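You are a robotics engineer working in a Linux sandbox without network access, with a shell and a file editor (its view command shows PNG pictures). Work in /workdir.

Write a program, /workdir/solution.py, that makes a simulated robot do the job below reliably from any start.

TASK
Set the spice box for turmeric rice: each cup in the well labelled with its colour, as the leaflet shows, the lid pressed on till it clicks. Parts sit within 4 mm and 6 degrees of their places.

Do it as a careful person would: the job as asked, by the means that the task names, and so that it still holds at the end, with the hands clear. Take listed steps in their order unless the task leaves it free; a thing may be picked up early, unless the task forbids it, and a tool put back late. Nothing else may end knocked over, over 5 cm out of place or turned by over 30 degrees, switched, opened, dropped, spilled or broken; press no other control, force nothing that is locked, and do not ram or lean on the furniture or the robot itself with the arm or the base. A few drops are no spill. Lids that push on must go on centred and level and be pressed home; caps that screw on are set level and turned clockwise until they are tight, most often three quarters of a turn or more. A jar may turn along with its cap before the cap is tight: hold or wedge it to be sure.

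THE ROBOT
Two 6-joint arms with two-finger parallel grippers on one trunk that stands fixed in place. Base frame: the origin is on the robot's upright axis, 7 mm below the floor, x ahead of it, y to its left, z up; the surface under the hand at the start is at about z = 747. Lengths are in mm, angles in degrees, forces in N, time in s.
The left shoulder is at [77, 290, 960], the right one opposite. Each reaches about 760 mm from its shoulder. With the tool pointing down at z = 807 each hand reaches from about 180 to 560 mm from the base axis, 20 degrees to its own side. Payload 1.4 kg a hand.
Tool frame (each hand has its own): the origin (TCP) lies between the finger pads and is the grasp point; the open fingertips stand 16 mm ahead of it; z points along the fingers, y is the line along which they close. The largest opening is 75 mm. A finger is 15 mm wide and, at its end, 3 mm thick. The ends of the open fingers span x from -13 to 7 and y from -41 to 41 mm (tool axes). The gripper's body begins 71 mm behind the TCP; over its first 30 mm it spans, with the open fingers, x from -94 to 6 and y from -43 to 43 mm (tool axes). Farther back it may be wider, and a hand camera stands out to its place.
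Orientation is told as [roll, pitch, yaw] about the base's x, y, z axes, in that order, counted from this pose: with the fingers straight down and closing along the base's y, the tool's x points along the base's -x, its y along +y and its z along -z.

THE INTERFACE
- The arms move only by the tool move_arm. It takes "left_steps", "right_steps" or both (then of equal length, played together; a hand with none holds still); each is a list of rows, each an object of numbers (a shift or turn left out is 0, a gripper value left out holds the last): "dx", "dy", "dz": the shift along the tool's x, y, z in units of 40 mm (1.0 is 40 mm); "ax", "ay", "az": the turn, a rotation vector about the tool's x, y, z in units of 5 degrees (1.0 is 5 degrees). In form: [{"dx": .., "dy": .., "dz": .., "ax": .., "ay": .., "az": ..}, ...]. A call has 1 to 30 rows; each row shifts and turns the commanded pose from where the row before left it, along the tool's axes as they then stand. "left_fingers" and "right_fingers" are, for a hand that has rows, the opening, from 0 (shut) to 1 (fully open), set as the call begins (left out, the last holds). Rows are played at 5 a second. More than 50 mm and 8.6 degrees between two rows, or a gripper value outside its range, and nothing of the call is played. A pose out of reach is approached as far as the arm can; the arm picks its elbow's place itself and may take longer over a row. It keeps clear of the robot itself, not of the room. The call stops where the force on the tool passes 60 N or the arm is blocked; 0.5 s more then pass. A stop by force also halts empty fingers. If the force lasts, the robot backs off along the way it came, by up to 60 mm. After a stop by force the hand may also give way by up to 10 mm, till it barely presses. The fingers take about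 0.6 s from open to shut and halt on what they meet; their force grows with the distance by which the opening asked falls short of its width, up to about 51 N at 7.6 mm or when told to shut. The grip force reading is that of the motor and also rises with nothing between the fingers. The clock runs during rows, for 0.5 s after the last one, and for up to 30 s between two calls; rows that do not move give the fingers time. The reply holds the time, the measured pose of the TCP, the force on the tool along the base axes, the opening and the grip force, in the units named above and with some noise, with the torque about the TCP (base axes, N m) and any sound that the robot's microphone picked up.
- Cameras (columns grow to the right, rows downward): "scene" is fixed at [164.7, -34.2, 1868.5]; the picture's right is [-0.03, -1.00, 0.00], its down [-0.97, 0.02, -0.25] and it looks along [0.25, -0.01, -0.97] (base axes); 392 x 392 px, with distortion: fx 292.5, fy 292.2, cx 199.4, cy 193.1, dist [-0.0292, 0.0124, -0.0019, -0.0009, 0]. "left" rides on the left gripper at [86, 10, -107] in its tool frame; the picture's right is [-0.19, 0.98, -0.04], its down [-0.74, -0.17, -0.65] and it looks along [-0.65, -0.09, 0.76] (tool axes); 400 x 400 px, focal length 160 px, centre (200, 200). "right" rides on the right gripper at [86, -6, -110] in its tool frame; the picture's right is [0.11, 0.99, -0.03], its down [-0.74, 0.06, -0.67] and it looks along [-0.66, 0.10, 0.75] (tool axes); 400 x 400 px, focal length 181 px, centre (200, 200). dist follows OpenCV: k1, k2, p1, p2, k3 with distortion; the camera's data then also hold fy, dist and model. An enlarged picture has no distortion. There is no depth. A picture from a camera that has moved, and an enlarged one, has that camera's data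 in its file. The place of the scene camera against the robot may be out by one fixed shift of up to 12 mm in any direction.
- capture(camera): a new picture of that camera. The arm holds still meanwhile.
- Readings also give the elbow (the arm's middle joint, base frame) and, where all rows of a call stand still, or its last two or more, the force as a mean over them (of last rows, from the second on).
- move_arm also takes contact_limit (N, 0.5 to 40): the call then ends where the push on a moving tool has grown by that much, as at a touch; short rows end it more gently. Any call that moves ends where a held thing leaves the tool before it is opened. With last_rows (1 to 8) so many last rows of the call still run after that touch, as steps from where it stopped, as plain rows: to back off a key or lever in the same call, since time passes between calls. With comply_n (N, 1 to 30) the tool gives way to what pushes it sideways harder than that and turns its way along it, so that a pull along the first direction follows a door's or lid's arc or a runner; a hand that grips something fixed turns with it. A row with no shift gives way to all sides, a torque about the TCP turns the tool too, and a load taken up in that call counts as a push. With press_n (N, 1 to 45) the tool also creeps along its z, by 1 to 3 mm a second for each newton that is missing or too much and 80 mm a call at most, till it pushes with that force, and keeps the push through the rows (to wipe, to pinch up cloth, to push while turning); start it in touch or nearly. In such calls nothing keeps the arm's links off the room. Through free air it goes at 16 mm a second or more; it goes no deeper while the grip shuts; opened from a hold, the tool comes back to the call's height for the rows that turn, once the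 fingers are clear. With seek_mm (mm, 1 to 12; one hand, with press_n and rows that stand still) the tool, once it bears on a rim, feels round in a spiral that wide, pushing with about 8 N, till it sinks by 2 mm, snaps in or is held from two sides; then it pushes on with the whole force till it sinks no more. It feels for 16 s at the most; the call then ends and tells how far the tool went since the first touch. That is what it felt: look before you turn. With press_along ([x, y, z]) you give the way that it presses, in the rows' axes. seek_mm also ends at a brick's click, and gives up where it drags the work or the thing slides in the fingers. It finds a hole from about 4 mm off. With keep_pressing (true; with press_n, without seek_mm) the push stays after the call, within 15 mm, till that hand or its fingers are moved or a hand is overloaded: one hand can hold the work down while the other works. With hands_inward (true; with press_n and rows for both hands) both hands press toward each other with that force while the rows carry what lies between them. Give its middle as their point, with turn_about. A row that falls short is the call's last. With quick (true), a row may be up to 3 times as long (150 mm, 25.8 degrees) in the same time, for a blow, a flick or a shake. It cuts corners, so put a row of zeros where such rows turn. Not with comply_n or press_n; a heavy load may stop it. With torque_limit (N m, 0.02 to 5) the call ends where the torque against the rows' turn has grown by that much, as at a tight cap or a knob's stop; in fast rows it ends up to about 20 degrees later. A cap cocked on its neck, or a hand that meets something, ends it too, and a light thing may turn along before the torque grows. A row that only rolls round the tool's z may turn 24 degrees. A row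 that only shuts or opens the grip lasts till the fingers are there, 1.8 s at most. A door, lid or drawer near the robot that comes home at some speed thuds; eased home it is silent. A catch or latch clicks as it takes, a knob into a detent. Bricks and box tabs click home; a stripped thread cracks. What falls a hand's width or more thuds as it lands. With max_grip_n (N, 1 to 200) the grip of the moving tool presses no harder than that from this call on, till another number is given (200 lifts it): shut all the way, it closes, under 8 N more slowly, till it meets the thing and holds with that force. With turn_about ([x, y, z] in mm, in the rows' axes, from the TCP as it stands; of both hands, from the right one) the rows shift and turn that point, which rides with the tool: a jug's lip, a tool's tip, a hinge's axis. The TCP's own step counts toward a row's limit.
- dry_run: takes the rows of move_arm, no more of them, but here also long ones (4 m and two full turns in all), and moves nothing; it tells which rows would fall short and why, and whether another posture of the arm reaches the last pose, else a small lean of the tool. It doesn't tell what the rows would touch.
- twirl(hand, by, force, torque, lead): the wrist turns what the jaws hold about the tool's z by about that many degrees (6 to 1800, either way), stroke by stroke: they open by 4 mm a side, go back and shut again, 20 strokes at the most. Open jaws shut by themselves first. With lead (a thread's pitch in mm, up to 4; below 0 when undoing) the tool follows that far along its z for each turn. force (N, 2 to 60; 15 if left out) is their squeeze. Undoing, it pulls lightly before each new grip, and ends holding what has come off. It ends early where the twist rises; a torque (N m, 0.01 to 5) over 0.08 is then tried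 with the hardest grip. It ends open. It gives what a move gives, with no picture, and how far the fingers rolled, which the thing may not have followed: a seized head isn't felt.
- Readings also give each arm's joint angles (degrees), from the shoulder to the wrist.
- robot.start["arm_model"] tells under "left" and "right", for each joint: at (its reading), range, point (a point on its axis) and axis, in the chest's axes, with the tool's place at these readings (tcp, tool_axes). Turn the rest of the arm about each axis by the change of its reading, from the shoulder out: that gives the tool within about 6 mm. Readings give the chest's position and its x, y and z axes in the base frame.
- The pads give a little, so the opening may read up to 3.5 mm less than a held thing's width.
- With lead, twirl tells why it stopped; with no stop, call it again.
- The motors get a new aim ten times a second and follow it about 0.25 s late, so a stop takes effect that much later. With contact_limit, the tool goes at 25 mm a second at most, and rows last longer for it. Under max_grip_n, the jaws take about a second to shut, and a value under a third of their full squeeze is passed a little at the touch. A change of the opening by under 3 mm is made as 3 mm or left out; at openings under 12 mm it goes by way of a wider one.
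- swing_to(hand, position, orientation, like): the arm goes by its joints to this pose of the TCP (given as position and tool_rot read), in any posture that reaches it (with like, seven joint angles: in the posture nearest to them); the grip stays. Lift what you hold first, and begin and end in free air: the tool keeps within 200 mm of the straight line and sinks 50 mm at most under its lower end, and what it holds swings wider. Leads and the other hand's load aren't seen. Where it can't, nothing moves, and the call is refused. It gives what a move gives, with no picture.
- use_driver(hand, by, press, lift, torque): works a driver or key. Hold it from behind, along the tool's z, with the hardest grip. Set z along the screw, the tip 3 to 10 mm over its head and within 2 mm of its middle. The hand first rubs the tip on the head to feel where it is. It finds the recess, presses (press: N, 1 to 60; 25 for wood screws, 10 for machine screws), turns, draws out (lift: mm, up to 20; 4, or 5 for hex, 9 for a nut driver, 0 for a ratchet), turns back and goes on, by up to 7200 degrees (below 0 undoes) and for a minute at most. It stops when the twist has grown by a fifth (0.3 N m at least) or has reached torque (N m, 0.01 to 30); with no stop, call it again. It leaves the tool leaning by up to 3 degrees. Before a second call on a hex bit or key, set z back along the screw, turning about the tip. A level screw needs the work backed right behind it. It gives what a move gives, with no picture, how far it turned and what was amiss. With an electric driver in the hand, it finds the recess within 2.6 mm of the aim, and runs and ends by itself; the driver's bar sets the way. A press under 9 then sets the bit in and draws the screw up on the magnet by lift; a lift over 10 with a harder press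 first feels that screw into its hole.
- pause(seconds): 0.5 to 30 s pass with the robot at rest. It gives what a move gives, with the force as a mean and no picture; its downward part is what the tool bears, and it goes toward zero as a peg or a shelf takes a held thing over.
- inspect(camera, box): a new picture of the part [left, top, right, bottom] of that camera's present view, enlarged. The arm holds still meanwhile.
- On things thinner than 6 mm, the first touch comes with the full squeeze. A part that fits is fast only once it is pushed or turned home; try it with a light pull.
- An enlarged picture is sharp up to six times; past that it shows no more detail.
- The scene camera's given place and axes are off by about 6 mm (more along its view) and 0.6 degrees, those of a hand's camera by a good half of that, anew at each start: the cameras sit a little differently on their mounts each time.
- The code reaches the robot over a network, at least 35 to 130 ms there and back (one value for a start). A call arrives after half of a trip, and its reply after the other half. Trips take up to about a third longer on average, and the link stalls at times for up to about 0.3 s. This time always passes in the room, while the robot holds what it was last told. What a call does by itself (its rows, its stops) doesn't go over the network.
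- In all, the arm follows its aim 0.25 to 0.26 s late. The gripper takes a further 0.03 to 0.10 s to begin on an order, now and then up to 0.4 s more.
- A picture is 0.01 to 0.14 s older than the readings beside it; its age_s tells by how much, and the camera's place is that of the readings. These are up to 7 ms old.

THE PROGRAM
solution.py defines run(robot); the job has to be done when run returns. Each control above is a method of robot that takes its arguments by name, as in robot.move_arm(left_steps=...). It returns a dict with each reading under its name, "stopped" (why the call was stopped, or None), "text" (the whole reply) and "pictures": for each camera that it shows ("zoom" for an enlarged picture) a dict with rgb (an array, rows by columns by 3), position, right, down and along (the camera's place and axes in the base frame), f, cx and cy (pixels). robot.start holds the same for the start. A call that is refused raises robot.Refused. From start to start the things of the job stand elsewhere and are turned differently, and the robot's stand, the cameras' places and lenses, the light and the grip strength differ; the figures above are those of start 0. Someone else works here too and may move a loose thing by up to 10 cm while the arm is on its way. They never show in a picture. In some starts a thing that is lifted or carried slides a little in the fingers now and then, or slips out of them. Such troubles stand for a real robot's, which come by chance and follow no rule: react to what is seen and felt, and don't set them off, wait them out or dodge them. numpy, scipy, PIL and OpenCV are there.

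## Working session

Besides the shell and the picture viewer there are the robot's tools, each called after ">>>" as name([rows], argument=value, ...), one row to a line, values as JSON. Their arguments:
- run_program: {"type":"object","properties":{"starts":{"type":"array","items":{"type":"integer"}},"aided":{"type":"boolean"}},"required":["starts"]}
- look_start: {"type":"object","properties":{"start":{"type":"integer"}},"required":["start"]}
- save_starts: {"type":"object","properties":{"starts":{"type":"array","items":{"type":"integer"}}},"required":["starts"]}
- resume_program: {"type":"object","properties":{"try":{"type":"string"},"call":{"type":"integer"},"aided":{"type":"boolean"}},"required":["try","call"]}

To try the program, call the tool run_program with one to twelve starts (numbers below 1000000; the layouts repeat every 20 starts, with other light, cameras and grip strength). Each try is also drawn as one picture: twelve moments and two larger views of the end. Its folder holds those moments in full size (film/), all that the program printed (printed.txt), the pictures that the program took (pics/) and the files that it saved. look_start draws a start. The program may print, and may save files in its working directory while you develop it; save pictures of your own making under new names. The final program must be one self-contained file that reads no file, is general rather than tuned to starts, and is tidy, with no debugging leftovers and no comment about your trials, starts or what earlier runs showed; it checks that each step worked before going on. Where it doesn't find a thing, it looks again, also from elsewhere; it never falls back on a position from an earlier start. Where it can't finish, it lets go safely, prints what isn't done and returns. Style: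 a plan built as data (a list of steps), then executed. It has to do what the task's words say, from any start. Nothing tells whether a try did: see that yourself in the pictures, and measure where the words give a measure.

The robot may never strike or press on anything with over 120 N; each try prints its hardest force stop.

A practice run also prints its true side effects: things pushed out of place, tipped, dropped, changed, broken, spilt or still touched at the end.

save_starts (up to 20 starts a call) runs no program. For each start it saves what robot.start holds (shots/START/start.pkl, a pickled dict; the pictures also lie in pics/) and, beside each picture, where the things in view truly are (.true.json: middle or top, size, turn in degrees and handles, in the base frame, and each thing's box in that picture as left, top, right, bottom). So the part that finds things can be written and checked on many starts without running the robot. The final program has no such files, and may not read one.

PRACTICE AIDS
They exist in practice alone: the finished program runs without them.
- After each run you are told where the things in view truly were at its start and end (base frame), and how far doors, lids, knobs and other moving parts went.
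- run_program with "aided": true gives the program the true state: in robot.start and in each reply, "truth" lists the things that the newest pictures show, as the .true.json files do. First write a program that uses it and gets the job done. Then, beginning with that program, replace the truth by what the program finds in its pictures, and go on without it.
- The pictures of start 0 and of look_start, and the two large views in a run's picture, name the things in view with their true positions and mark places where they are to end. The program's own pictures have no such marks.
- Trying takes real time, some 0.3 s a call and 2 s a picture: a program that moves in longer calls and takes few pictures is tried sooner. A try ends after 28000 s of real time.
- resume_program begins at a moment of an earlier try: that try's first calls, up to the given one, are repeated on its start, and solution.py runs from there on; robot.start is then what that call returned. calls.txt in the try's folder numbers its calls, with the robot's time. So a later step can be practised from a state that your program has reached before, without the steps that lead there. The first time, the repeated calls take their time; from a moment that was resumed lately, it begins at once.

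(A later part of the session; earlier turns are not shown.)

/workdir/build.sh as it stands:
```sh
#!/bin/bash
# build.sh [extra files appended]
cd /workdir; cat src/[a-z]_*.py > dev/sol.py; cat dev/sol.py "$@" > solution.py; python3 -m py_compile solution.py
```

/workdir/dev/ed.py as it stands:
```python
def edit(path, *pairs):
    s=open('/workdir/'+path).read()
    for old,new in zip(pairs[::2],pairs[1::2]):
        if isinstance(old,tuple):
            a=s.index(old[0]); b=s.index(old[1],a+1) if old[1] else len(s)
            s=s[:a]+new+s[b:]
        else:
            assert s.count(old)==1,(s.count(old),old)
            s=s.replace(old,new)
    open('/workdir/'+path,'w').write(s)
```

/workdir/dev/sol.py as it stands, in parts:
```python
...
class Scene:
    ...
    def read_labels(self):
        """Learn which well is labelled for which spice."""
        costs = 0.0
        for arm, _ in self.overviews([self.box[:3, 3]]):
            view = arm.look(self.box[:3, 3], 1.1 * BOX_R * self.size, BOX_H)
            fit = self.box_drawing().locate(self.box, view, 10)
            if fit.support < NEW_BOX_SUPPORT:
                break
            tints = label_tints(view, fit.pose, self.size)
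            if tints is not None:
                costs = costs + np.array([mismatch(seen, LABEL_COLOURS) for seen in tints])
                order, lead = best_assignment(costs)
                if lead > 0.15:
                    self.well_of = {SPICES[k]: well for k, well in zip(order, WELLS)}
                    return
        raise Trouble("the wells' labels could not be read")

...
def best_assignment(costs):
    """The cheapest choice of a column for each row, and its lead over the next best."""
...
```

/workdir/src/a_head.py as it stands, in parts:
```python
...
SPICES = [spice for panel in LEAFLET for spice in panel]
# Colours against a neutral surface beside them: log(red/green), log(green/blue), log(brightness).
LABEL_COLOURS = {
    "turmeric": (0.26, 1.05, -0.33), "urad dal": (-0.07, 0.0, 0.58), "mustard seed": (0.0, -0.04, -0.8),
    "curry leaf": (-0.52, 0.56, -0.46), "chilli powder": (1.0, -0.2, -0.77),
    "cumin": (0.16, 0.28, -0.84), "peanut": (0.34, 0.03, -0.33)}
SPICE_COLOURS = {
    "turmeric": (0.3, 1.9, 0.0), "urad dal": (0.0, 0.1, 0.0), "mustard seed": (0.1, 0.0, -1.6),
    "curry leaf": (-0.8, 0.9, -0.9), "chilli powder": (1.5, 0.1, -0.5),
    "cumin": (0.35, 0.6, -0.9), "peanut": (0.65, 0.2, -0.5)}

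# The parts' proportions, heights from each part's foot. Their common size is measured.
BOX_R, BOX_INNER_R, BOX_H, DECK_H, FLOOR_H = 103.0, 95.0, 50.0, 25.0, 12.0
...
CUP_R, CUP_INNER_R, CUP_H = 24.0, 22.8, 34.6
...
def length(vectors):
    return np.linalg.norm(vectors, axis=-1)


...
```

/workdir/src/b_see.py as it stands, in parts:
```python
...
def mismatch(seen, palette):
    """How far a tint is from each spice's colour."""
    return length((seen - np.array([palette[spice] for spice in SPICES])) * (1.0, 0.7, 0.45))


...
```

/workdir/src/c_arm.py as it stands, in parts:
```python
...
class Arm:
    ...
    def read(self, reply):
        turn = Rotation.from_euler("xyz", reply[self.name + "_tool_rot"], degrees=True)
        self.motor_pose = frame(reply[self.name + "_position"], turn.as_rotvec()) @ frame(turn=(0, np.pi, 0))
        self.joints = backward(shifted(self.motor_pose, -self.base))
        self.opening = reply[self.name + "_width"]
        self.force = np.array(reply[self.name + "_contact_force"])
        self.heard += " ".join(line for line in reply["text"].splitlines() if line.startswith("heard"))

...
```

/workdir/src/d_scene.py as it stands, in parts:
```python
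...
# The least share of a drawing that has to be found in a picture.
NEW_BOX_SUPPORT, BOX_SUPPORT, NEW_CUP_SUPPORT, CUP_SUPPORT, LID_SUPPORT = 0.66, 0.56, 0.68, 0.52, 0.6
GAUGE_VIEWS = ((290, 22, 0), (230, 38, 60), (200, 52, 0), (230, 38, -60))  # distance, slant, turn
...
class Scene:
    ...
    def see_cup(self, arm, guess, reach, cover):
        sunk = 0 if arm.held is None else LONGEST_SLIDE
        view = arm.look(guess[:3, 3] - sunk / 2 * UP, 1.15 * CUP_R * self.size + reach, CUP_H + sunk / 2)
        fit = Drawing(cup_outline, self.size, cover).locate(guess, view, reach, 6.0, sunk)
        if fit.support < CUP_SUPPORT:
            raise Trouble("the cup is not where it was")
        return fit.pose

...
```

```bash
cd /workdir && ls runs/018_start17; cat runs/018_start17/printed.txt | head -3; grep -A8 "\[349\].*!! see_cup" runs/018_start17/log.txt | cut -c1-170; grep "find_cups " runs/018_start1[578]/log.txt | grep -v ">>" | cut -c1-230; grep TRUTH runs/018_start17/log.txt | grep must | head -3; grep TRUTH runs/018_start18/log.txt | grep cumin | head -3;  grep TRUTH runs/018_start15/log.txt | grep urad | head -8; cd dev; python3 rec.py 3 400 018_start17 184 249 349 018_start18 456 018_start15 174 018_start12 78
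```

```text
calls.txt
film
film.png
log.txt
pics
printed.txt
solution.py
views.pkl
put the urad dal cup in its well: the cup is not where it was
put the urad dal cup in its well: the cup is not where it was
put the urad dal cup in its well: the cup is not where it was
[349]   !! see_cup the cup is not where it was cup sup 0.22/158 at [ 574.5 -331.8  774.2] lean 5.6
[349]   !! pinch the cup is not where it was cup sup 0.22/158 at [ 574.5 -331.8  774.2] lean 5.6
[349]   !! place_cup the cup is not where it was cup sup 0.22/158 at [ 574.5 -331.8  774.2] lean 5.6
[349] >> recover .
[350] >> find_lid .
[353]    wooden_rounds [array([396. , 384. , 768.3])]
[353]    wooden_rounds [array([420. ,  88. , 768.3]), array([768. , -72. , 768.3])]
[354]    find_lid ('lid sup 0.80/320 at [397.6 384.4 755.4] lean 0.9', array([-8.41,  7.4 ,  6.42]))
[354] >> find_box .
runs/018_start15/log.txt:[62]    find_cups turm [1. 3. 4.] urad [4. 0. 4.] must [2. 2. 4.] curr [-2.  5.  4.] chil [2. 6. 4.] cumi [2. 4. 4.] pean [0. 1. 4.]
runs/018_start15/log.txt:[212]    find_cups urad [1. 2. 8.] must [2. 2. 4.] curr [-3.  5.  4.] chil [1. 6. 4.] cumi [2. 5. 4.] pean [-0.  1.  4.]
runs/018_start17/log.txt:[74]    find_cups turm [-11.  -1.   4.] urad [-9. -2.  4.] must [-9. -0.  4.] curr [-8. -4.  4.] chil [-11.  -3.   4.] cumi [-7. -5.  4.] pean [-7. -0.  4.]
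runs/018_start17/log.txt:[400]    find_cups must [-10.  -2.   4.] curr [-8. -5.  4.] chil [-12.  -5.   4.] cumi [-7. -5.  4.] pean [-7. -2.  4.]
runs/018_start18/log.txt:[64]    find_cups turm [-9. -4. -0.] urad [-9. -4. -0.] must [-10.  -4.  -0.] curr [-9. -4. -0.] chil [-10.  -5.  -0.] cumi [-10.  -5.  -0.] pean [-9. -4. -0.]
runs/018_start18/log.txt:[481]    find_cups cumi [-12.  -3.  -0.] pean [-11.  -4.  -0.]
[349]       TRUTH mustard seed cup [612.0, -269.0, 772.0] tilt 0 yaw 82.0
[413]       TRUTH mustard seed cup [614.0, -268.0, 822.0] tilt 1 yaw 83.0
[417]       TRUTH mustard seed cup [374.0, 49.0, 850.0] tilt 0 yaw 73.0
[456]       TRUTH cumin cup [491.0, -309.0, 757.0] tilt 0 yaw -126.0
[496]       TRUTH cumin cup [489.0, -309.0, 798.0] tilt 1 yaw -126.0
[500]       TRUTH cumin cup [363.0, -21.0, 782.0] tilt 0 yaw -81.0
[157]       TRUTH urad dal cup [426.0, -346.0, 801.0] tilt 0 yaw 82.0
[161]       TRUTH urad dal cup [317.0, -60.0, 787.0] tilt 0 yaw 133.0
[174]       TRUTH urad dal cup [274.0, -119.0, 754.0] tilt 0 yaw 132.0
[225]       TRUTH urad dal cup [273.0, -119.0, 796.0] tilt 1 yaw 132.0
[229]       TRUTH urad dal cup [598.0, 77.0, 811.0] tilt 2 yaw -152.0
[233]       TRUTH urad dal cup [605.0, 80.0, 827.0] tilt 0 yaw -152.0
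[237]       TRUTH urad dal cup [604.0, 80.0, 810.0] tilt 0 yaw -152.0
[240]       TRUTH urad dal cup [605.0, 80.0, 788.0] tilt 0 yaw -152.0
```

View /tmp/m.png

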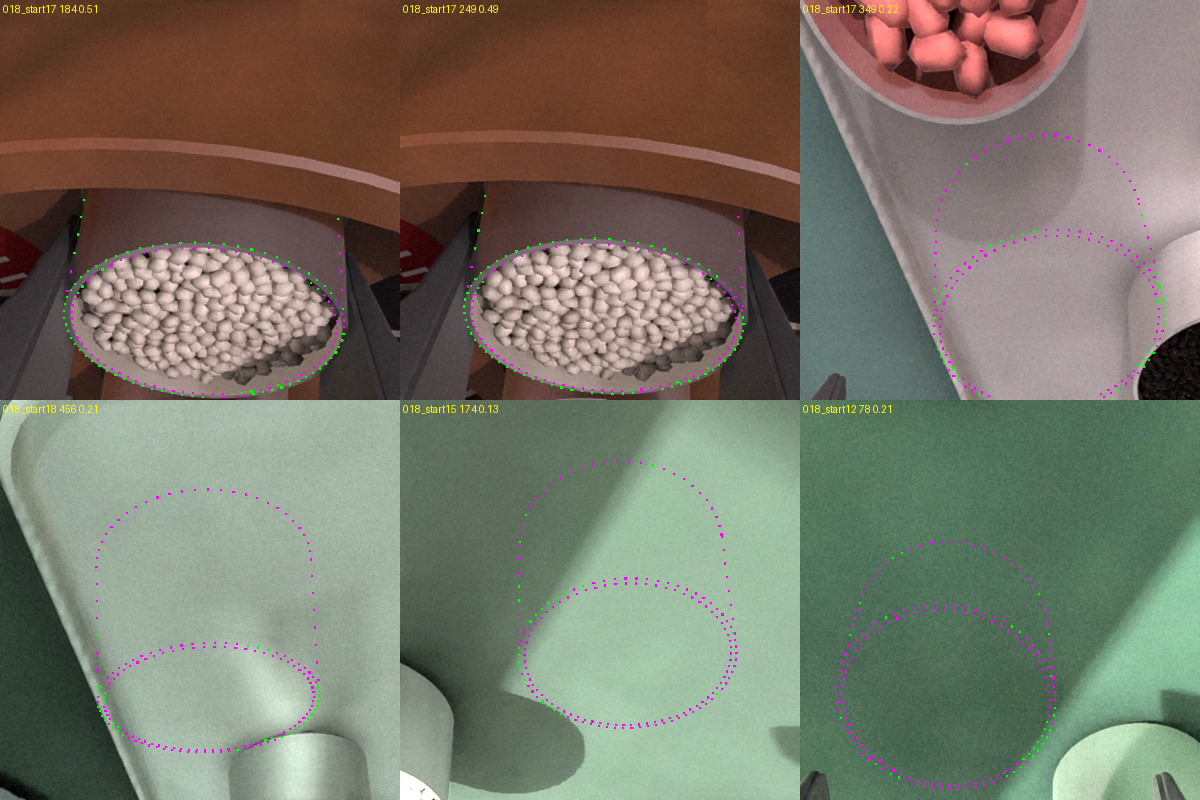

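```bash
cd /workdir/dev && cat > t13.py <<'E'
from rec import *
import re,ast
rows=[];names=[]
for f in sorted(glob.glob('/workdir/runs/0[12][0-9]*/log.txt')):
    L=open(f).read().split('\n')
    for k,l in enumerate(L):
        if 'label_tints [[' in l and 'best_assignment' in L[k+1]:
            t=np.array(ast.literal_eval(l[l.index('[['):])); o=ast.literal_eval(re.search(r'array\((\[.*?\])',L[k+1])[1])
            x=np.zeros((7,3));x[o]=t;rows.append(x);names.append(f.split('/')[-2])
R=np.array(rows);print(len(R))
for k,s in enumerate(SPICES): print(s,R[:,k].mean(0),R[:,k].std(0),LABEL_COLOURS[s])
def leads(P,w,centre):
    out=[]
    for x in R:
        if centre: x=x-x.mean(0)+P.mean(0)
        o,l=best_assignment(length((x[:,None]-P[None])*w)); out.append(l if (o==np.arange(7)).all() else -l)
    return np.array(out)
P0=np.array([LABEL_COLOURS[s] for s in SPICES])
print(leads(P0,(1,.7,.45),0));print(leads(R.mean(0),(1,.7,.45),0));print(leads(R.mean(0),(1,.7,.45),1))
E
python3 t13.py
```

```text
16
turmeric [0.27 1.49 0.01] [0.03 0.3  0.1 ] (0.26, 1.05, -0.33)
urad dal [0.   0.02 0.27] [0.01 0.01 0.22] (-0.07, 0.0, 0.58)
mustard seed [ 0.05  0.   -1.2 ] [0.03 0.03 0.2 ] (0.0, -0.04, -0.8)
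curry leaf [-0.51  0.57 -0.83] [0.05 0.08 0.27] (-0.52, 0.56, -0.46)
chilli powder [ 1.1   0.15 -0.57] [0.11 0.23 0.26] (1.0, -0.2, -0.77)
cumin [ 0.22  0.36 -0.59] [0.03 0.07 0.22] (0.16, 0.28, -0.84)
peanut [ 0.37  0.13 -0.22] [0.03 0.05 0.22] (0.34, 0.03, -0.33)
[0.21 0.31 0.35 0.29 0.2  0.31 0.44 0.23 0.3  0.39 0.31 0.19 0.19 0.32 0.33 0.25]
[0.25 0.49 0.35 0.38 0.36 0.49 0.48 0.27 0.49 0.36 0.38 0.21 0.36 0.34 0.39 0.3 ]
[0.25 0.49 0.34 0.34 0.41 0.47 0.51 0.3  0.49 0.34 0.34 0.2  0.4  0.39 0.39 0.32]
```

```bash
cd /workdir/dev && cat >> t13.py <<'E'
print('---')
for n,x in zip(names,R): print(n,x[[2,5,6,1]].ravel(), x[6]-x[5])
E
python3 t13.py | sed -n '/---/,$p'
```

```text
---
014_start10 [ 0.05 -0.01 -1.03  0.22  0.41 -0.43  0.41  0.21 -0.51  0.    0.02  0.19] [ 0.19 -0.2  -0.08]
014_start11 [ 0.05  0.06 -1.35  0.25  0.4  -0.9   0.37  0.11  0.03 -0.01  0.01  0.45] [ 0.12 -0.29  0.93]
014_start12 [ 0.06  0.02 -1.15  0.28  0.45 -0.92  0.42  0.15 -0.49 -0.01  0.01  0.49] [ 0.14 -0.3   0.43]
014_start13 [ 0.06 -0.09 -1.38  0.21  0.38 -0.4   0.37  0.19  0.05 -0.01  0.02  0.09] [ 0.16 -0.19  0.45]
014_start17 [ 0.11 -0.01 -1.46  0.24  0.31 -0.36  0.41  0.06 -0.01  0.01  0.04 -0.14] [ 0.17 -0.25  0.35]
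014_start4 [ 0.06  0.05 -1.39  0.26  0.42 -0.82  0.41  0.12 -0.27 -0.01 -0.01  0.5 ] [ 0.15 -0.3   0.55]
014_start7 [ 0.01 -0.   -0.87  0.17  0.41 -0.67  0.33  0.16  0.1  -0.    0.04  0.14] [ 0.16 -0.25  0.77]
014_start8 [ 0.02 -0.   -1.33  0.2   0.23 -0.5   0.36  0.08 -0.43  0.01  0.02  0.42] [ 0.16 -0.15  0.07]
018_start11 [ 0.06  0.06 -1.37  0.25  0.43 -0.9   0.37  0.12  0.04 -0.01  0.02  0.45] [ 0.12 -0.31  0.94]
018_start12 [ 0.05 -0.01 -1.11  0.25  0.42 -0.88  0.4   0.15 -0.47 -0.    0.02  0.48] [ 0.15 -0.27  0.41]
018_start14 [ 0.04 -0.01 -0.95  0.21  0.39 -0.44  0.32  0.19 -0.03  0.02  0.03  0.09] [ 0.11 -0.2   0.41]
018_start15 [ 0.04  0.01 -0.94  0.22  0.32 -0.21  0.38  0.14 -0.35  0.01  0.03  0.24] [ 0.16 -0.18 -0.14]
018_start17 [ 0.1   0.01 -1.49  0.24  0.3  -0.38  0.4   0.07 -0.01  0.01  0.04 -0.13] [ 0.16 -0.23  0.37]
018_start18 [ 0.03 -0.01 -1.13  0.2   0.24 -0.67  0.32  0.07 -0.35 -0.    0.01  0.55] [ 0.12 -0.17  0.32]
018_start19 [ 0.06 -0.01 -0.94  0.22  0.38 -0.46  0.37  0.15 -0.31  0.    0.02  0.11] [ 0.15 -0.23  0.15]
018_start8 [ 0.01 -0.01 -1.32  0.18  0.26 -0.51  0.35  0.09 -0.43  0.01  0.02  0.44] [ 0.17 -0.17  0.08]
```

```bash
cd /workdir/dev && cat >> t13.py <<'E'
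print('+++')
for w in (.45,.3,.2): print(w,leads(R.mean(0),(1,.7,w),0))
rows=[]
for f in sorted(glob.glob('/workdir/runs/01[3-9]*/log.txt')):
    T=[]
    for l in open(f):
        if '>> find_cups' in l: T=[]
        m=re.search(r'spice_tint \(array\((\[.*?\]).*sup (\S+)/',l)
        if m and float(m[2])>=.68: T.append(ast.literal_eval(m[1]))
        if 'best_assignment' in l and len(T)==7:
            o=ast.literal_eval(re.search(r'array\((\[.*?\])',l)[1])
            if len(o)==7: rows.append(np.array(T)[o])
R=np.array(rows);print(len(R))
for k,s in enumerate(SPICES): print(s,R[:,k].mean(0),R[:,k].std(0),SPICE_COLOURS[s])
for w in (.45,.3,.2): print(w,leads(R.mean(0),(1,.7,w),0))
E
python3 t13.py | sed -n '/+++/,$p'
```

```text
+++
0.45 [0.25 0.49 0.35 0.38 0.36 0.49 0.48 0.27 0.49 0.36 0.38 0.21 0.36 0.34 0.39 0.3 ]
0.3 [0.3  0.42 0.34 0.36 0.35 0.44 0.41 0.28 0.43 0.36 0.34 0.27 0.35 0.3  0.39 0.3 ]
0.2 [0.33 0.4  0.35 0.36 0.36 0.41 0.37 0.28 0.4  0.37 0.32 0.32 0.35 0.28 0.4  0.31]
26
turmeric [0.34 2.32 0.01] [0.09 0.5  0.17] (0.3, 1.9, 0.0)
urad dal [0.03 0.05 0.23] [0.01 0.01 0.14] (0.0, 0.1, 0.0)
mustard seed [ 0.16  0.02 -1.62] [0.02 0.02 0.16] (0.1, 0.0, -1.6)
curry leaf [-0.69  0.89 -0.91] [0.05 0.09 0.16] (-0.8, 0.9, -0.9)
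chilli powder [ 1.38  0.2  -0.59] [0.09 0.33 0.1 ] (1.5, 0.1, -0.5)
cumin [ 0.29  0.5  -0.82] [0.03 0.06 0.16] (0.35, 0.6, -0.9)
peanut [ 0.46  0.15 -0.29] [0.03 0.06 0.1 ] (0.65, 0.2, -0.5)
0.45 [0.54 0.7  0.57 0.7  0.6  0.66 0.67 0.64 0.64 0.63 0.59 0.58 0.65 0.66 0.62 0.6  0.63 0.64 0.66 0.66 0.54 0.68 0.65 0.62 0.58 0.65]
0.3 [0.45 0.61 0.56 0.63 0.51 0.61 0.6  0.6  0.58 0.58 0.55 0.55 0.55 0.56 0.53 0.55 0.56 0.6  0.6  0.61 0.53 0.58 0.55 0.53 0.53 0.58]
0.2 [0.41 0.57 0.56 0.59 0.46 0.58 0.57 0.58 0.55 0.57 0.54 0.54 0.5  0.51 0.48 0.52 0.52 0.58 0.57 0.59 0.53 0.54 0.5  0.49 0.51 0.54]
```

```bash
cd /workdir/dev && python3 - <<'E'
from ed import edit
edit('src/a_head.py',('LABEL_COLOURS = {',"# The parts' proportions"),'''LABEL_COLOURS = {
    "turmeric": (0.27, 1.5, 0.0), "urad dal": (0.0, 0.02, 0.3), "mustard seed": (0.05, 0.0, -1.2),
    "curry leaf": (-0.5, 0.57, -0.8), "chilli powder": (1.1, 0.15, -0.6),
    "cumin": (0.22, 0.36, -0.6), "peanut": (0.37, 0.13, -0.2)}
SPICE_COLOURS = {
    "turmeric": (0.34, 2.3, 0.0), "urad dal": (0.03, 0.05, 0.2), "mustard seed": (0.16, 0.02, -1.6),
    "curry leaf": (-0.7, 0.9, -0.9), "chilli powder": (1.4, 0.2, -0.6),
    "cumin": (0.3, 0.5, -0.8), "peanut": (0.46, 0.15, -0.3)}

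''')
edit('src/b_see.py','(1.0, 0.7, 0.45)','(1.0, 0.7, 0.27)')
edit('src/d_scene.py','0.66, 0.56, 0.68, 0.52, 0.6','0.66, 0.56, 0.68, 0.42, 0.6',
'1.15 * CUP_R * self.size + reach, CUP_H + sunk / 2)','1.15 * CUP_R * self.size + reach,\n                        1.1 * CUP_H * self.size + sunk / 2)')
E
cd .. && ./build.sh dev/dbg.py
```

```text
(no output)
```

>>> run_program(starts=[100,101,102,103,104,105,106,107,109,110,113,116], aided=true)

```text
start 100: the program ran to its end; ended at 759 s after 736 calls; force stops 0; side effects: none; picture: runs/019_start100/film.png
truly, at the start (base frame, mm): spice box middle [470.0, 100.0, 774.0], turned 162.0 degrees; turmeric cup middle [536.0, -291.0, 770.0], turned -16.0 degrees; mustard seed cup middle [372.0, -305.0, 770.0], turned -117.0 degrees; urad dal cup middle [399.0, -150.0, 770.0], turned 58.0 degrees; chilli powder cup middle [552.0, -134.0, 770.0], turned -146.0 degrees; curry leaf cup middle [465.0, -303.0, 770.0], turned 169.0 degrees; peanut cup middle [408.0, -223.0, 770.0], turned 163.0 degrees; cumin cup middle [478.0, -238.0, 770.0], turned 161.0 degrees; spice box lid middle [512.0, 390.0, 771.0], turned 80.0 degrees; napkin middle [453.0, -525.0, 770.0], its own corners [[456.0, -507.0, 748.0], [431.0, -623.0, 755.0], [466.0, -644.0, 748.0], [543.0, -418.0, 748.0]], 30% lying open; spice cup tray middle [474.0, -224.0, 753.0], turned -97.0 degrees
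truly, at the end (base frame, mm): spice box middle [470.0, 100.0, 774.0], turned 162.0 degrees; turmeric cup middle [470.0, 100.0, 778.0], turned 55.0 degrees; mustard seed cup middle [448.0, 34.0, 778.0], turned -61.0 degrees; urad dal cup middle [517.0, 49.0, 778.0], turned 73.0 degrees; chilli powder cup middle [538.0, 114.0, 778.0], turned -47.0 degrees; curry leaf cup middle [491.0, 164.0, 778.0], turned 126.0 degrees; peanut cup middle [424.0, 151.0, 778.0], turned -137.0 degrees; cumin cup middle [403.0, 85.0, 778.0], turned 161.0 degrees; spice box lid middle [470.0, 100.0, 819.0], turned 42.0 degrees; napkin middle [453.0, -525.0, 770.0], its own corners [[456.0, -507.0, 748.0], [431.0, -623.0, 755.0], [466.0, -644.0, 748.0], [543.0, -418.0, 748.0]], 30% lying open; spice cup tray middle [474.0, -224.0, 753.0], turned -97.0 degrees
put the cumin cup in its well: the right arm was stopped: stopped in row 3 (right hand): the held thing left the tool; the commanded pose is now the measured one
The spice box is set and its lid has clicked.

start 101: the program ran to its end; ended at 602 s after 642 calls; force stops 0; side effects: none; picture: runs/019_start101/film.png
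truly, at the start (base frame, mm): spice box middle [456.0, 39.0, 773.0], turned 97.0 degrees; turmeric cup middle [593.0, -215.0, 769.0], turned 9.0 degrees; mustard seed cup middle [483.0, -258.0, 769.0], turned -135.0 degrees; urad dal cup middle [416.0, -177.0, 769.0], turned -173.0 degrees; chilli powder cup middle [395.0, -336.0, 769.0], turned -45.0 degrees; curry leaf cup middle [465.0, -353.0, 769.0], turned 166.0 degrees; peanut cup middle [415.0, -241.0, 769.0], turned 45.0 degrees; cumin cup middle [576.0, -341.0, 769.0], turned 159.0 degrees; spice box lid middle [560.0, 361.0, 769.0], turned -109.0 degrees; napkin middle [433.0, -545.0, 769.0], its own corners [[436.0, -526.0, 747.0], [409.0, -642.0, 754.0], [443.0, -663.0, 747.0], [525.0, -439.0, 747.0]], 30% lying open; spice cup tray middle [494.0, -265.0, 752.0], turned -100.0 degrees
truly, at the end (base frame, mm): spice box middle [456.0, 39.0, 773.0], turned 97.0 degrees; turmeric cup middle [457.0, 39.0, 777.0], turned 83.0 degrees; mustard seed cup middle [389.0, 29.0, 777.0], turned -111.0 degrees; urad dal cup middle [431.0, -24.0, 777.0], turned -155.0 degrees; chilli powder cup middle [497.0, -17.0, 777.0], turned -65.0 degrees; curry leaf cup middle [526.0, 48.0, 777.0], turned -165.0 degrees; peanut cup middle [483.0, 103.0, 777.0], turned 79.0 degrees; cumin cup middle [414.0, 95.0, 777.0], turned -89.0 degrees; spice box lid middle [456.0, 39.0, 818.0], turned -149.0 degrees; napkin middle [433.0, -545.0, 769.0], its own corners [[436.0, -526.0, 747.0], [409.0, -642.0, 754.0], [443.0, -663.0, 747.0], [525.0, -439.0, 747.0]], 30% lying open; spice cup tray middle [494.0, -265.0, 752.0], turned -100.0 degrees
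put the turmeric cup in its well: the cup is not where it was
The spice box is set and its lid has clicked.

start 102: the program ran to its end; ended at 777 s after 724 calls; force stops 0; side effects: none; picture: runs/019_start102/film.png
truly, at the start (base frame, mm): spice box middle [435.0, 93.0, 761.0], turned -62.0 degrees; turmeric cup middle [646.0, -194.0, 756.0], turned -19.0 degrees; mustard seed cup middle [476.0, -271.0, 756.0], turned 10.0 degrees; urad dal cup middle [537.0, -192.0, 756.0], turned 111.0 degrees; chilli powder cup middle [455.0, -209.0, 756.0], turned 156.0 degrees; curry leaf cup middle [573.0, -252.0, 756.0], turned -37.0 degrees; peanut cup middle [423.0, -130.0, 756.0], turned 93.0 degrees; cumin cup middle [575.0, -61.0, 756.0], turned -117.0 degrees; spice box lid middle [488.0, 387.0, 757.0], turned 97.0 degrees; napkin middle [537.0, -447.0, 757.0], its own corners [[536.0, -428.0, 734.0], [534.0, -547.0, 742.0], [572.0, -560.0, 734.0], [603.0, -324.0, 734.0]], 30% lying open
truly, at the end (base frame, mm): spice box middle [435.0, 93.0, 761.0], turned -62.0 degrees; turmeric cup middle [436.0, 93.0, 765.0], turned 17.0 degrees; mustard seed cup middle [497.0, 127.0, 765.0], turned 168.0 degrees; urad dal cup middle [437.0, 163.0, 765.0], turned 147.0 degrees; chilli powder cup middle [377.0, 129.0, 765.0], turned -142.0 degrees; curry leaf cup middle [374.0, 59.0, 765.0], turned -14.0 degrees; peanut cup middle [434.0, 23.0, 765.0], turned 129.0 degrees; cumin cup middle [495.0, 56.0, 765.0], turned -77.0 degrees; spice box lid middle [435.0, 93.0, 806.0], turned 54.0 degrees; napkin middle [537.0, -447.0, 757.0], its own corners [[536.0, -428.0, 734.0], [534.0, -547.0, 742.0], [572.0, -560.0, 734.0], [603.0,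 -324.0, 734.0]], 30% lying open; spice cup tray middle [539.0, -163.0, 739.0], turned -70.0 degrees
The spice box is set and its lid has clicked.

start 103: the program ran to its end; ended at 693 s after 679 calls; force stops 0; side effects: none; picture: runs/019_start103/film.png
truly, at the start (base frame, mm): spice box middle [470.0, 71.0, 762.0], turned -51.0 degrees; turmeric cup middle [580.0, -331.0, 758.0], turned -173.0 degrees; mustard seed cup middle [505.0, -219.0, 758.0], turned -24.0 degrees; urad dal cup middle [439.0, -225.0, 758.0], turned -94.0 degrees; chilli powder cup middle [440.0, -306.0, 758.0], turned 11.0 degrees; curry leaf cup middle [469.0, -145.0, 758.0], turned 53.0 degrees; peanut cup middle [599.0, -174.0, 758.0], turned 144.0 degrees; cumin cup middle [507.0, -293.0, 758.0], turned 84.0 degrees; spice box lid middle [569.0, 380.0, 758.0], turned -102.0 degrees; napkin middle [490.0, -523.0, 759.0], its own corners [[492.0, -504.0, 736.0], [472.0, -622.0, 744.0], [507.0, -641.0, 736.0], [574.0, -412.0, 736.0]], 30% lying open; spice cup tray middle [528.0, -230.0, 742.0], turned -101.0 degrees
truly, at the end (base frame, mm): spice box middle [470.0, 71.0, 762.0], turned -51.0 degrees; turmeric cup middle [470.0, 71.0, 766.0], turned -128.0 degrees; mustard seed cup middle [523.0, 114.0, 766.0], turned 74.0 degrees; urad dal cup middle [460.0, 137.0, 766.0], turned -85.0 degrees; chilli powder cup middle [408.0, 94.0, 766.0], turned 5.0 degrees; curry leaf cup middle [419.0, 30.0, 766.0], turned 75.0 degrees; peanut cup middle [480.0, 6.0, 766.0], turned -128.0 degrees; cumin cup middle [533.0, 47.0, 766.0], turned 153.0 degrees; spice box lid middle [470.0, 71.0, 805.0], turned -142.0 degrees; napkin middle [490.0, -523.0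, 759.0], its own corners [[492.0, -504.0, 736.0], [472.0, -622.0, 744.0], [507.0, -641.0, 736.0], [574.0, -412.0, 736.0]], 30% lying open; spice cup tray middle [528.0, -230.0, 742.0], turned -101.0 degrees
The spice box is set and its lid has clicked.

start 104: the program ran to its end; ended at 723 s after 668 calls; force stops 0; side effects: none; picture: runs/019_start104/film.png
truly, at the start (base frame, mm): spice box middle [416.0, 198.0, 768.0], turned 143.0 degrees; turmeric cup middle [552.0, -116.0, 764.0], turned -22.0 degrees; mustard seed cup middle [474.0, -2.0, 764.0], turned 53.0 degrees; urad dal cup middle [640.0, -185.0, 764.0], turned -136.0 degrees; chilli powder cup middle [614.0, 17.0, 764.0], turned 8.0 degrees; curry leaf cup middle [488.0, -168.0, 764.0], turned -126.0 degrees; peanut cup middle [490.0, -93.0, 764.0], turned -89.0 degrees; cumin cup middle [553.0, -183.0, 764.0], turned -5.0 degrees; spice box lid middle [382.0, 533.0, 765.0], turned -54.0 degrees; napkin middle [631.0, -369.0, 766.0], its own corners [[628.0, -351.0, 744.0], [644.0, -469.0, 752.0], [683.0, -476.0, 744.0], [678.0, -238.0, 744.0]], 30% lying open
truly, at the end (base frame, mm): spice box middle [416.0, 198.0, 768.0], turned 143.0 degrees; turmeric cup middle [415.0, 198.0, 772.0], turned 18.0 degrees; mustard seed cup middle [378.0, 148.0, 772.0], turned 72.0 degrees; urad dal cup middle [441.0, 140.0, 772.0], turned -116.0 degrees; chilli powder cup middle [478.0, 191.0, 772.0], turned -2.0 degrees; curry leaf cup middle [454.0, 249.0, 772.0], turned 8.0 degrees; peanut cup middle [391.0, 256.0, 772.0], turned -113.0 degrees; cumin cup middle [354.0, 205.0, 772.0], turned 64.0 degrees; spice box lid middle [416.0, 198.0, 808.0], turned -107.0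 degrees; napkin middle [631.0, -369.0, 766.0], its own corners [[628.0, -351.0, 744.0], [644.0, -469.0, 752.0], [683.0, -476.0, 744.0], [678.0, -238.0, 744.0]], 30% lying open
The spice box is set and its lid has clicked.

start 105: the program ran to its end; ended at 630 s after 672 calls; force stops 0; side effects: none; picture: runs/019_start105/film.png
truly, at the start (base frame, mm): spice box middle [466.0, 34.0, 758.0], turned -38.0 degrees; turmeric cup middle [513.0, -267.0, 754.0], turned 57.0 degrees; mustard seed cup middle [512.0, -349.0, 754.0], turned 67.0 degrees; urad dal cup middle [421.0, -277.0, 754.0], turned -39.0 degrees; chilli powder cup middle [412.0, -196.0, 754.0], turned -21.0 degrees; curry leaf cup middle [570.0, -381.0, 754.0], turned 126.0 degrees; peanut cup middle [565.0, -189.0, 754.0], turned 33.0 degrees; cumin cup middle [396.0, -341.0, 754.0], turned 115.0 degrees; spice box lid middle [561.0, 341.0, 755.0], turned 62.0 degrees; napkin middle [424.0, -537.0, 756.0], its own corners [[428.0, -518.0, 734.0], [395.0, -633.0, 742.0], [428.0, -655.0, 734.0], [520.0, -436.0, 734.0]], 30% lying open; spice cup tray middle [498.0, -273.0, 739.0], turned -94.0 degrees
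truly, at the end (base frame, mm): spice box middle [466.0, 33.0, 758.0], turned -38.0 degrees; turmeric cup middle [466.0, 33.0, 762.0], turned 89.0 degrees; mustard seed cup middle [505.0, 84.0, 762.0], turned 104.0 degrees; urad dal cup middle [442.0, 91.0, 762.0], turned 23.0 degrees; chilli powder cup middle [403.0, 41.0, 762.0], turned -28.0 degrees; curry leaf cup middle [428.0, -16.0, 762.0], turned 137.0 degrees; peanut cup middle [490.0, -24.0, 762.0], turned 114.0 degrees; cumin cup middle [528.0, 24.0, 762.0], turned 137.0 degrees; spice box lid middle [466.0, 33.0, 799.0], turned 23.0 degrees; napkin middle [424.0, -537.0, 756.0], its own corners [[428.0, -518.0, 734.0], [395.0, -633.0, 742.0], [428.0, -655.0, 734.0], [520.0, -436.0, 734.0]], 30% lying open; spice cup tray middle [498.0, -273.0, 739.0], turned -94.0 degrees
put the curry leaf cup in its well: the right arm was stopped: stopped in row 8 (right hand): the held thing left the tool; the commanded pose is now the measured one
The spice box is set and its lid has clicked.

start 106: the program ran to its end; ended at 875 s after 787 calls; force stops 0; side effects: none; picture: runs/019_start106/film.png
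truly, at the start (base frame, mm): spice box middle [537.0, 84.0, 775.0], turned 176.0 degrees; turmeric cup middle [513.0, -320.0, 771.0], turned 119.0 degrees; mustard seed cup middle [606.0, -305.0, 771.0], turned 21.0 degrees; urad dal cup middle [454.0, -262.0, 771.0], turned 31.0 degrees; chilli powder cup middle [600.0, -178.0, 771.0], turned 126.0 degrees; curry leaf cup middle [435.0, -331.0, 771.0], turned 50.0 degrees; peanut cup middle [540.0, -239.0, 771.0], turned -124.0 degrees; cumin cup middle [457.0, -174.0, 771.0], turned 16.0 degrees; spice box lid middle [478.0, 439.0, 771.0], turned -106.0 degrees; napkin middle [551.0, -511.0, 772.0], its own corners [[551.0, -492.0, 750.0], [547.0, -611.0, 757.0], [585.0, -625.0, 750.0], [620.0, -390.0, 750.0]], 30% lying open; spice cup tray middle [528.0, -239.0, 755.0], turned -90.0 degrees
truly, at the end (base frame, mm): spice box middle [537.0, 84.0, 775.0], turned 176.0 degrees; turmeric cup middle [537.0, 84.0, 779.0], turned -111.0 degrees; mustard seed cup middle [533.0, 18.0, 779.0], turned 64.0 degrees; urad dal cup middle [592.0, 48.0, 779.0], turned 78.0 degrees; chilli powder cup middle [597.0, 113.0, 779.0], turned -146.0 degrees; curry leaf cup middle [542.0, 149.0, 779.0], turned 81.0 degrees; peanut cup middle [484.0, 121.0, 779.0], turned -45.0 degrees; cumin cup middle [478.0, 54.0, 779.0], turned 29.0 degrees; spice box lid middle [537.0, 84.0, 817.0], turned -148.0 degrees; napkin middle [551.0, -511.0, 772.0], its own corners [[551.0, -492.0, 750.0], [547.0, -611.0, 757.0], [585.0, -625.0, 750.0], [620.0, -390.0, 750.0]], 30% lying open; spice cup tray middle [528.0, -239.0, 755.0], turned -90.0 degrees
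put the turmeric cup in its well: the cup is not where it was
The spice box is set and its lid has clicked.

start 107: the program ran to its end; ended at 750 s after 640 calls; force stops 0; side effects: none; picture: runs/019_start107/film.png
truly, at the start (base frame, mm): spice box middle [498.0, 128.0, 764.0], turned -9.0 degrees; turmeric cup middle [405.0, -242.0, 761.0], turned 101.0 degrees; mustard seed cup middle [568.0, -289.0, 761.0], turned -87.0 degrees; urad dal cup middle [432.0, -112.0, 761.0], turned 78.0 degrees; chilli powder cup middle [572.0, -135.0, 761.0], turned -57.0 degrees; curry leaf cup middle [412.0, -174.0, 761.0], turned 120.0 degrees; peanut cup middle [469.0, -258.0, 761.0], turned -133.0 degrees; cumin cup middle [520.0, -177.0, 761.0], turned 169.0 degrees; spice box lid middle [674.0, 389.0, 761.0], turned -90.0 degrees; napkin middle [497.0, -500.0, 763.0], its own corners [[499.0, -481.0, 740.0], [479.0, -598.0, 748.0], [515.0, -617.0, 740.0], [582.0, -389.0, 740.0]], 30% lying open; spice cup tray middle [507.0, -183.0, 746.0], turned -100.0 degrees
truly, at the end (base frame, mm): spice box middle [498.0, 128.0, 764.0], turned -9.0 degrees; turmeric cup middle [497.0, 128.0, 768.0], turned 163.0 degrees; mustard seed cup middle [506.0, 188.0, 768.0], turned -64.0 degrees; urad dal cup middle [450.0, 166.0, 768.0], turned 98.0 degrees; chilli powder cup middle [441.0, 106.0, 768.0], turned -53.0 degrees; curry leaf cup middle [490.0, 67.0, 768.0], turned 81.0 degrees; peanut cup middle [547.0, 89.0, 768.0], turned -74.0 degrees; cumin cup middle [556.0, 150.0, 768.0], turned -89.0 degrees; spice box lid middle [498.0, 128.0, 803.0], turned -120.0 degrees; napkin middle [497.0, -500.0, 763.0], its own corners [[499.0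, -481.0, 740.0], [479.0, -598.0, 748.0], [515.0, -617.0, 740.0], [582.0, -389.0, 740.0]], 30% lying open; spice cup tray middle [507.0, -183.0, 746.0], turned -100.0 degrees
The spice box is set and its lid has clicked.

start 109: the program ran to its end; ended at 779 s after 684 calls; force stops 0; side effects: none; picture: runs/019_start109/film.png
truly, at the start (base frame, mm): spice box middle [514.0, 54.0, 773.0], turned -109.0 degrees; turmeric cup middle [542.0, -288.0, 769.0], turned 85.0 degrees; mustard seed cup middle [473.0, -307.0, 769.0], turned 117.0 degrees; urad dal cup middle [463.0, -205.0, 769.0], turned -20.0 degrees; chilli powder cup middle [475.0, -390.0, 769.0], turned -177.0 degrees; curry leaf cup middle [640.0, -192.0, 769.0], turned -24.0 degrees; peanut cup middle [577.0, -360.0, 769.0], turned -15.0 degrees; cumin cup middle [651.0, -357.0, 769.0], turned -76.0 degrees; spice box lid middle [595.0, 390.0, 770.0], turned -26.0 degrees; napkin middle [514.0, -554.0, 771.0], its own corners [[518.0, -536.0, 748.0], [492.0, -652.0, 756.0], [527.0, -672.0, 748.0], [604.0, -447.0, 748.0]], 30% lying open
truly, at the end (base frame, mm): spice box middle [514.0, 54.0, 773.0], turned -109.0 degrees; turmeric cup middle [514.0, 53.0, 777.0], turned 122.0 degrees; mustard seed cup middle [574.0, 32.0, 777.0], turned -178.0 degrees; urad dal cup middle [564.0, 95.0, 777.0], turned 101.0 degrees; chilli powder cup middle [502.0, 117.0, 777.0], turned -120.0 degrees; curry leaf cup middle [454.0, 75.0, 777.0], turned 43.0 degrees; peanut cup middle [465.0, 10.0, 777.0], turned 33.0 degrees; cumin cup middle [527.0, -9.0, 777.0], turned -17.0 degrees; spice box lid middle [514.0, 54.0, 815.0], turned -66.0 degrees; napkin middle [514.0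, -554.0, 771.0], its own corners [[518.0, -536.0, 748.0], [492.0, -652.0, 756.0], [527.0, -672.0, 748.0], [604.0, -447.0, 748.0]], 30% lying open; spice cup tray middle [561.0, -291.0, 753.0], turned -90.0 degrees
The spice box is set and its lid has clicked.

start 110: the program ran to its end; ended at 709 s after 676 calls; force stops 0; side effects: none; picture: runs/019_start110/film.png
truly, at the start (base frame, mm): spice box middle [542.0, -22.0, 755.0], turned -91.0 degrees; turmeric cup middle [415.0, -224.0, 751.0], turned 125.0 degrees; mustard seed cup middle [544.0, -326.0, 751.0], turned 34.0 degrees; urad dal cup middle [438.0, -163.0, 751.0], turned 153.0 degrees; chilli powder cup middle [389.0, -310.0, 751.0], turned 160.0 degrees; curry leaf cup middle [453.0, -340.0, 751.0], turned 152.0 degrees; peanut cup middle [494.0, -267.0, 751.0], turned -180.0 degrees; cumin cup middle [569.0, -175.0, 751.0], turned -154.0 degrees; spice box lid middle [576.0, 233.0, 752.0], turned -31.0 degrees; spice cup tray middle [483.0, -259.0, 736.0], turned -100.0 degrees; napkin middle [391.0, -568.0, 753.0], its own corners [[396.0, -550.0, 731.0], [360.0, -664.0, 738.0], [393.0, -687.0, 731.0], [489.0, -469.0, 731.0]], 30% lying open
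truly, at the end (base frame, mm): spice box middle [542.0, -22.0, 755.0], turned -91.0 degrees; turmeric cup middle [541.0, -22.0, 759.0], turned 133.0 degrees; mustard seed cup middle [605.0, -23.0, 759.0], turned 66.0 degrees; urad dal cup middle [575.0, 31.0, 759.0], turned -178.0 degrees; chilli powder cup middle [511.0, 34.0, 759.0], turned -154.0 degrees; curry leaf cup middle [478.0, -22.0, 759.0], turned 157.0 degrees; peanut cup middle [510.0, -76.0, 759.0], turned -142.0 degrees; cumin cup middle [573.0, -78.0, 759.0], turned 160.0 degrees; spice box lid middle [542.0, -22.0, 796.0], turned -58.0 degrees; napkin middle [391.0, -568.0, 753.0], its own corners [[396.0, -550.0, 731.0], [360.0, -664.0, 738.0], [393.0, -687.0, 731.0], [489.0, -469.0, 731.0]], 30% lying open; spice cup tray middle [483.0, -259.0, 736.0], turned -100.0 degrees
put the chilli powder cup in its well: the cup is not where it was
The spice box is set and its lid has clicked.

start 113: the program ran to its end; ended at 768 s after 720 calls; force stops 0; side effects: none; picture: runs/019_start113/film.png
truly, at the start (base frame, mm): spice box middle [580.0, 77.0, 758.0], turned -13.0 degrees; turmeric cup middle [523.0, -210.0, 755.0], turned 83.0 degrees; mustard seed cup middle [442.0, -106.0, 755.0], turned -29.0 degrees; urad dal cup middle [589.0, -158.0, 755.0], turned 24.0 degrees; chilli powder cup middle [440.0, -262.0, 755.0], turned -110.0 degrees; curry leaf cup middle [575.0, -272.0, 755.0], turned -150.0 degrees; peanut cup middle [496.0, -293.0, 755.0], turned 45.0 degrees; cumin cup middle [454.0, -201.0, 755.0], turned 135.0 degrees; spice box lid middle [498.0, 384.0, 755.0], turned -176.0 degrees; napkin middle [488.0, -486.0, 757.0], its own corners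 [[490.0, -467.0, 735.0], [469.0, -585.0, 742.0], [505.0, -604.0, 735.0], [573.0, -376.0, 735.0]], 30% lying open; spice cup tray middle [513.0, -208.0, 740.0], turned -99.0 degrees
truly, at the end (base frame, mm): spice box middle [580.0, 77.0, 758.0], turned -13.0 degrees; turmeric cup middle [579.0, 77.0, 762.0], turned 147.0 degrees; mustard seed cup middle [595.0, 138.0, 762.0], turned 66.0 degrees; urad dal cup middle [535.0, 120.0, 762.0], turned 65.0 degrees; chilli powder cup middle [522.0, 60.0, 762.0], turned -117.0 degrees; curry leaf cup middle [567.0, 16.0, 762.0], turned -133.0 degrees; peanut cup middle [626.0, 34.0, 762.0], turned 99.0 degrees; cumin cup middle [640.0, 94.0, 762.0], turned -156.0 degrees; spice box lid middle [580.0, 77.0, 798.0], turned 149.0 degrees; napkin middle [488.0, -486.0, 757.0], its own corners [[490.0, -467.0, 735.0], [469.0, -585.0, 742.0], [505.0, -604.0, 735.0], [573.0, -376.0, 735.0]], 30% lying open; spice cup tray middle [513.0, -208.0, 740.0], turned -99.0 degrees
put the peanut cup in its well: the right arm was stopped: stopped in row 7 (right hand): the held thing left the tool; the commanded pose is now the measured one
The spice box is set and its lid has clicked.

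start 116: the program ran to its end; ended at 877 s after 890 calls; force stops 0; side effects: none; picture: runs/019_start116/film.png
truly, at the start (base frame, mm): spice box middle [537.0, 84.0, 758.0], turned -93.0 degrees; turmeric cup middle [618.0, -146.0, 754.0], turned 58.0 degrees; mustard seed cup middle [542.0, -293.0, 754.0], turned 39.0 degrees; urad dal cup middle [446.0, -236.0, 754.0], turned 26.0 degrees; chilli powder cup middle [542.0, -214.0, 754.0], turned -147.0 degrees; curry leaf cup middle [451.0, -302.0, 754.0], turned -148.0 degrees; peanut cup middle [622.0, -301.0, 754.0], turned 88.0 degrees; cumin cup middle [469.0, -137.0, 754.0], turned -137.0 degrees; spice box lid middle [491.0, 465.0, 755.0], turned 121.0 degrees; napkin middle [521.0, -496.0, 755.0], its own corners [[521.0, -478.0, 733.0], [515.0, -597.0, 741.0], [553.0, -611.0, 733.0], [592.0, -376.0, 733.0]], 30% lying open; spice cup tray middle [547.0, -236.0, 739.0], turned -89.0 degrees
truly, at the end (base frame, mm): spice box middle [537.0, 84.0, 758.0], turned -93.0 degrees; turmeric cup middle [538.0, 84.0, 762.0], turned 123.0 degrees; mustard seed cup middle [602.0, 81.0, 762.0], turned 120.0 degrees; urad dal cup middle [572.0, 140.0, 762.0], turned 91.0 degrees; chilli powder cup middle [508.0, 143.0, 762.0], turned -114.0 degrees; curry leaf cup middle [471.0, 88.0, 762.0], turned -52.0 degrees; peanut cup middle [501.0, 30.0, 762.0], turned 145.0 degrees; cumin cup middle [566.0, 26.0, 762.0], turned -118.0 degrees; spice box lid middle [537.0, 84.0, 800.0], turned 76.0 degrees; napkin middle [521.0, -496.0, 755.0], its own corners [[521.0, -478.0, 733.0], [515.0, -597.0, 741.0], [553.0, -611.0, 733.0], [592.0, -376.0, 733.0]], 30% lying open; spice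 cup tray middle [547.0, -236.0, 739.0], turned -89.0 degrees
put the urad dal cup in its well: the cup is not where it was
press the lid on till it clicks: the box is not where it was
The spice box is set and its lid has clicked.
```

```bash
cd /workdir && python3 dev/sumry.py 019
```

```text
019_start100 cal 220.9 224.0 1.59 lead 0.40 lead 0.51 R17/12 down L17/12 in11; L17/24 in8; R17/15 in9; R17/12 down L17/12 in8; R17/15 down L17/15 in9; R17/18 {[475]  stopped in row 3 (right hand): the held thing left the tool; the commanded pose is } !![475]seat_cup the right arm was stopped: stopped in row 3 (right hand): the held thing left the lead 0.49 R17/21 in8; R17/12 down L17/12 in11; L23/12 in7; push24 [736] END real 1109 s
019_start101 cal 222.9 223.0 0.89 lead 0.37 lead 0.54 R17/18 !![65]see_cup the cup is not where it was cup sup 0.21/185 at [ 593.3 -215.3 746.1] lean 4.7 lead 0.60 R17/15 in16; R17/12 in13; R17/12 in7; R17/30 in7; R17/24 in8; R17/24 in10; R17/30 in12; L23/15 in5; push30 [642] END real 1008 s
019_start102 cal 222.4 226.0 1.38 lead 0.26 lead 0.54 R17/30 in6; R17/12 down L17/12 in8; R17/12 down L17/15 in8; R17/12 in12; R17/12 down L17/12 in6; R17/24 down L17/12 in12; R17/12 in7; L23/12 in10; push24 [724] END real 1078 s
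019_start103 cal 215.8 216.0 1.35 lead 0.30 lead 0.43 R17/21 in6; R17/12 down L17/12 in6; R17/12 down L17/12 in15; R17/12 in6; R17/18 in10; R17/12 down L17/15 in8; R17/21 in12; L23/12 in4; push30 [679] END real 1051 s
019_start104 cal 202.3 203.0 1.04 lead 0.40 lead 0.53 R17/12 down L17/12 in6; R17/27 down L17/15 in6; R17/21 in8; p10 R17/12 down L17/15 in7; L17/36 in14; R17/12 down L17/12 in17; L17/27 in6; L23/12 in4; push30 [668] END real 1070 s
019_start105 cal 207.5 205.0 1.24 lead 0.35 lead 0.52 R17/18 in10; R17/24 in15; R17/30 in11; R17/15 {[282]  stopped in row 8 (right hand): the held thing left the tool; the commanded pose is } !![282]seat_cup the right arm was stopped: stopped in row 8 (right hand): the held thing left the lead 0.54 R17/12 in8; R17/12 in15; R17/27 in18; R17/15 in7; L23/12 in4; push30 [672] END real 1040 s
019_start106 cal 213.6 212.0 1.25 lead 0.34 lead 0.46 R17/12 !![53]see_cup the cup is not where it was cup sup 0.29/182 at [ 522.3 -309.7 766.5] lean 8.2 lead 0.45 R17/15 down L17/18 in10; R17/12 down L17/33 in13; R17/21 down L17/27 in11; R17/12 down L17/18 in7; R17/24 down L17/27 in6; R17/24 in6; R17/12 down L17/12 in13; L23/21 in7; push30 [787] END real 1182 s
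019_start107 cal 199.7 199.0 1.19 lead 0.41 lead 0.48 R17/12 down L17/12 in6; L17/21 in9; R17/12 down L17/12 in7; L17/27 in7; R17/24 in8; R17/12 down L17/12 in6; R17/12 down L17/15 in6; L23/33 in6; push30 [640] END real 1057 s
019_start109 cal 214.2 210.0 1.31 lead 0.27 lead 0.56 R17/27 in8; R17/12 down L17/24 in6; R17/12 down L17/27 in9; R17/30 down L17/12 in7; R17/12 down L17/12 in7; R17/30 down L17/24 in7; R17/15 in8; L23/18 in7; push24 [684] END real 1064 s
019_start110 cal 205.8 204.0 0.96 lead 0.31 lead 0.61 R17/21 in8; R17/33 in10; p4 R17/33 in11; R17/12 in5; R17/12 !![309]see_cup the cup is not where it was cup sup 0.18/185 at [ 383.4 -305.3 737.5] lean 1.4 lead 0.62 R17/15 down L17/18 in17; R17/27 in7; R17/12 in16; L23/30 in4; push30 [676] END real 1092 s
019_start113 cal 201.1 200.0 1.45 lead 0.35 lead 0.50 R17/12 down L17/24 in6; R17/18 down L17/12 in6; L17/33 in6; R17/12 down L17/33 in5; R17/27 in7; R17/12 down L17/33 in13; R17/12 down {[536]  stopped in row 7 (right hand): the held thing left the tool; the commanded pose is } !![536]set_down the right arm was stopped: stopped in row 7 (right hand): the held thing left the lead 999.94 L17/36 in12; L23/24 in4; push24 [720] END real 1089 s
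019_start116 cal 216.0 213.0 1.19 lead 0.28 lead 0.50 R17/24 down L17/15 in26; R17/12 down L17/24 !![236]see_cup the cup is not where it was cup sup 0.13/186 at [348.7 16.2 739.8] lean 1.9 lead 0.50 L17/21 in7; R17/12 down L17/27 in6; R17/12 down L17/12 in14; R17/12 down L17/12 in24; L17/30 in9; R17/24 in8; L23/18 !![815]see_box the box is not where it was box sup 0.65/431 at [537.6 82.4 739.6] lean 0.4 in12; push30 [890] END real 1247 s
```

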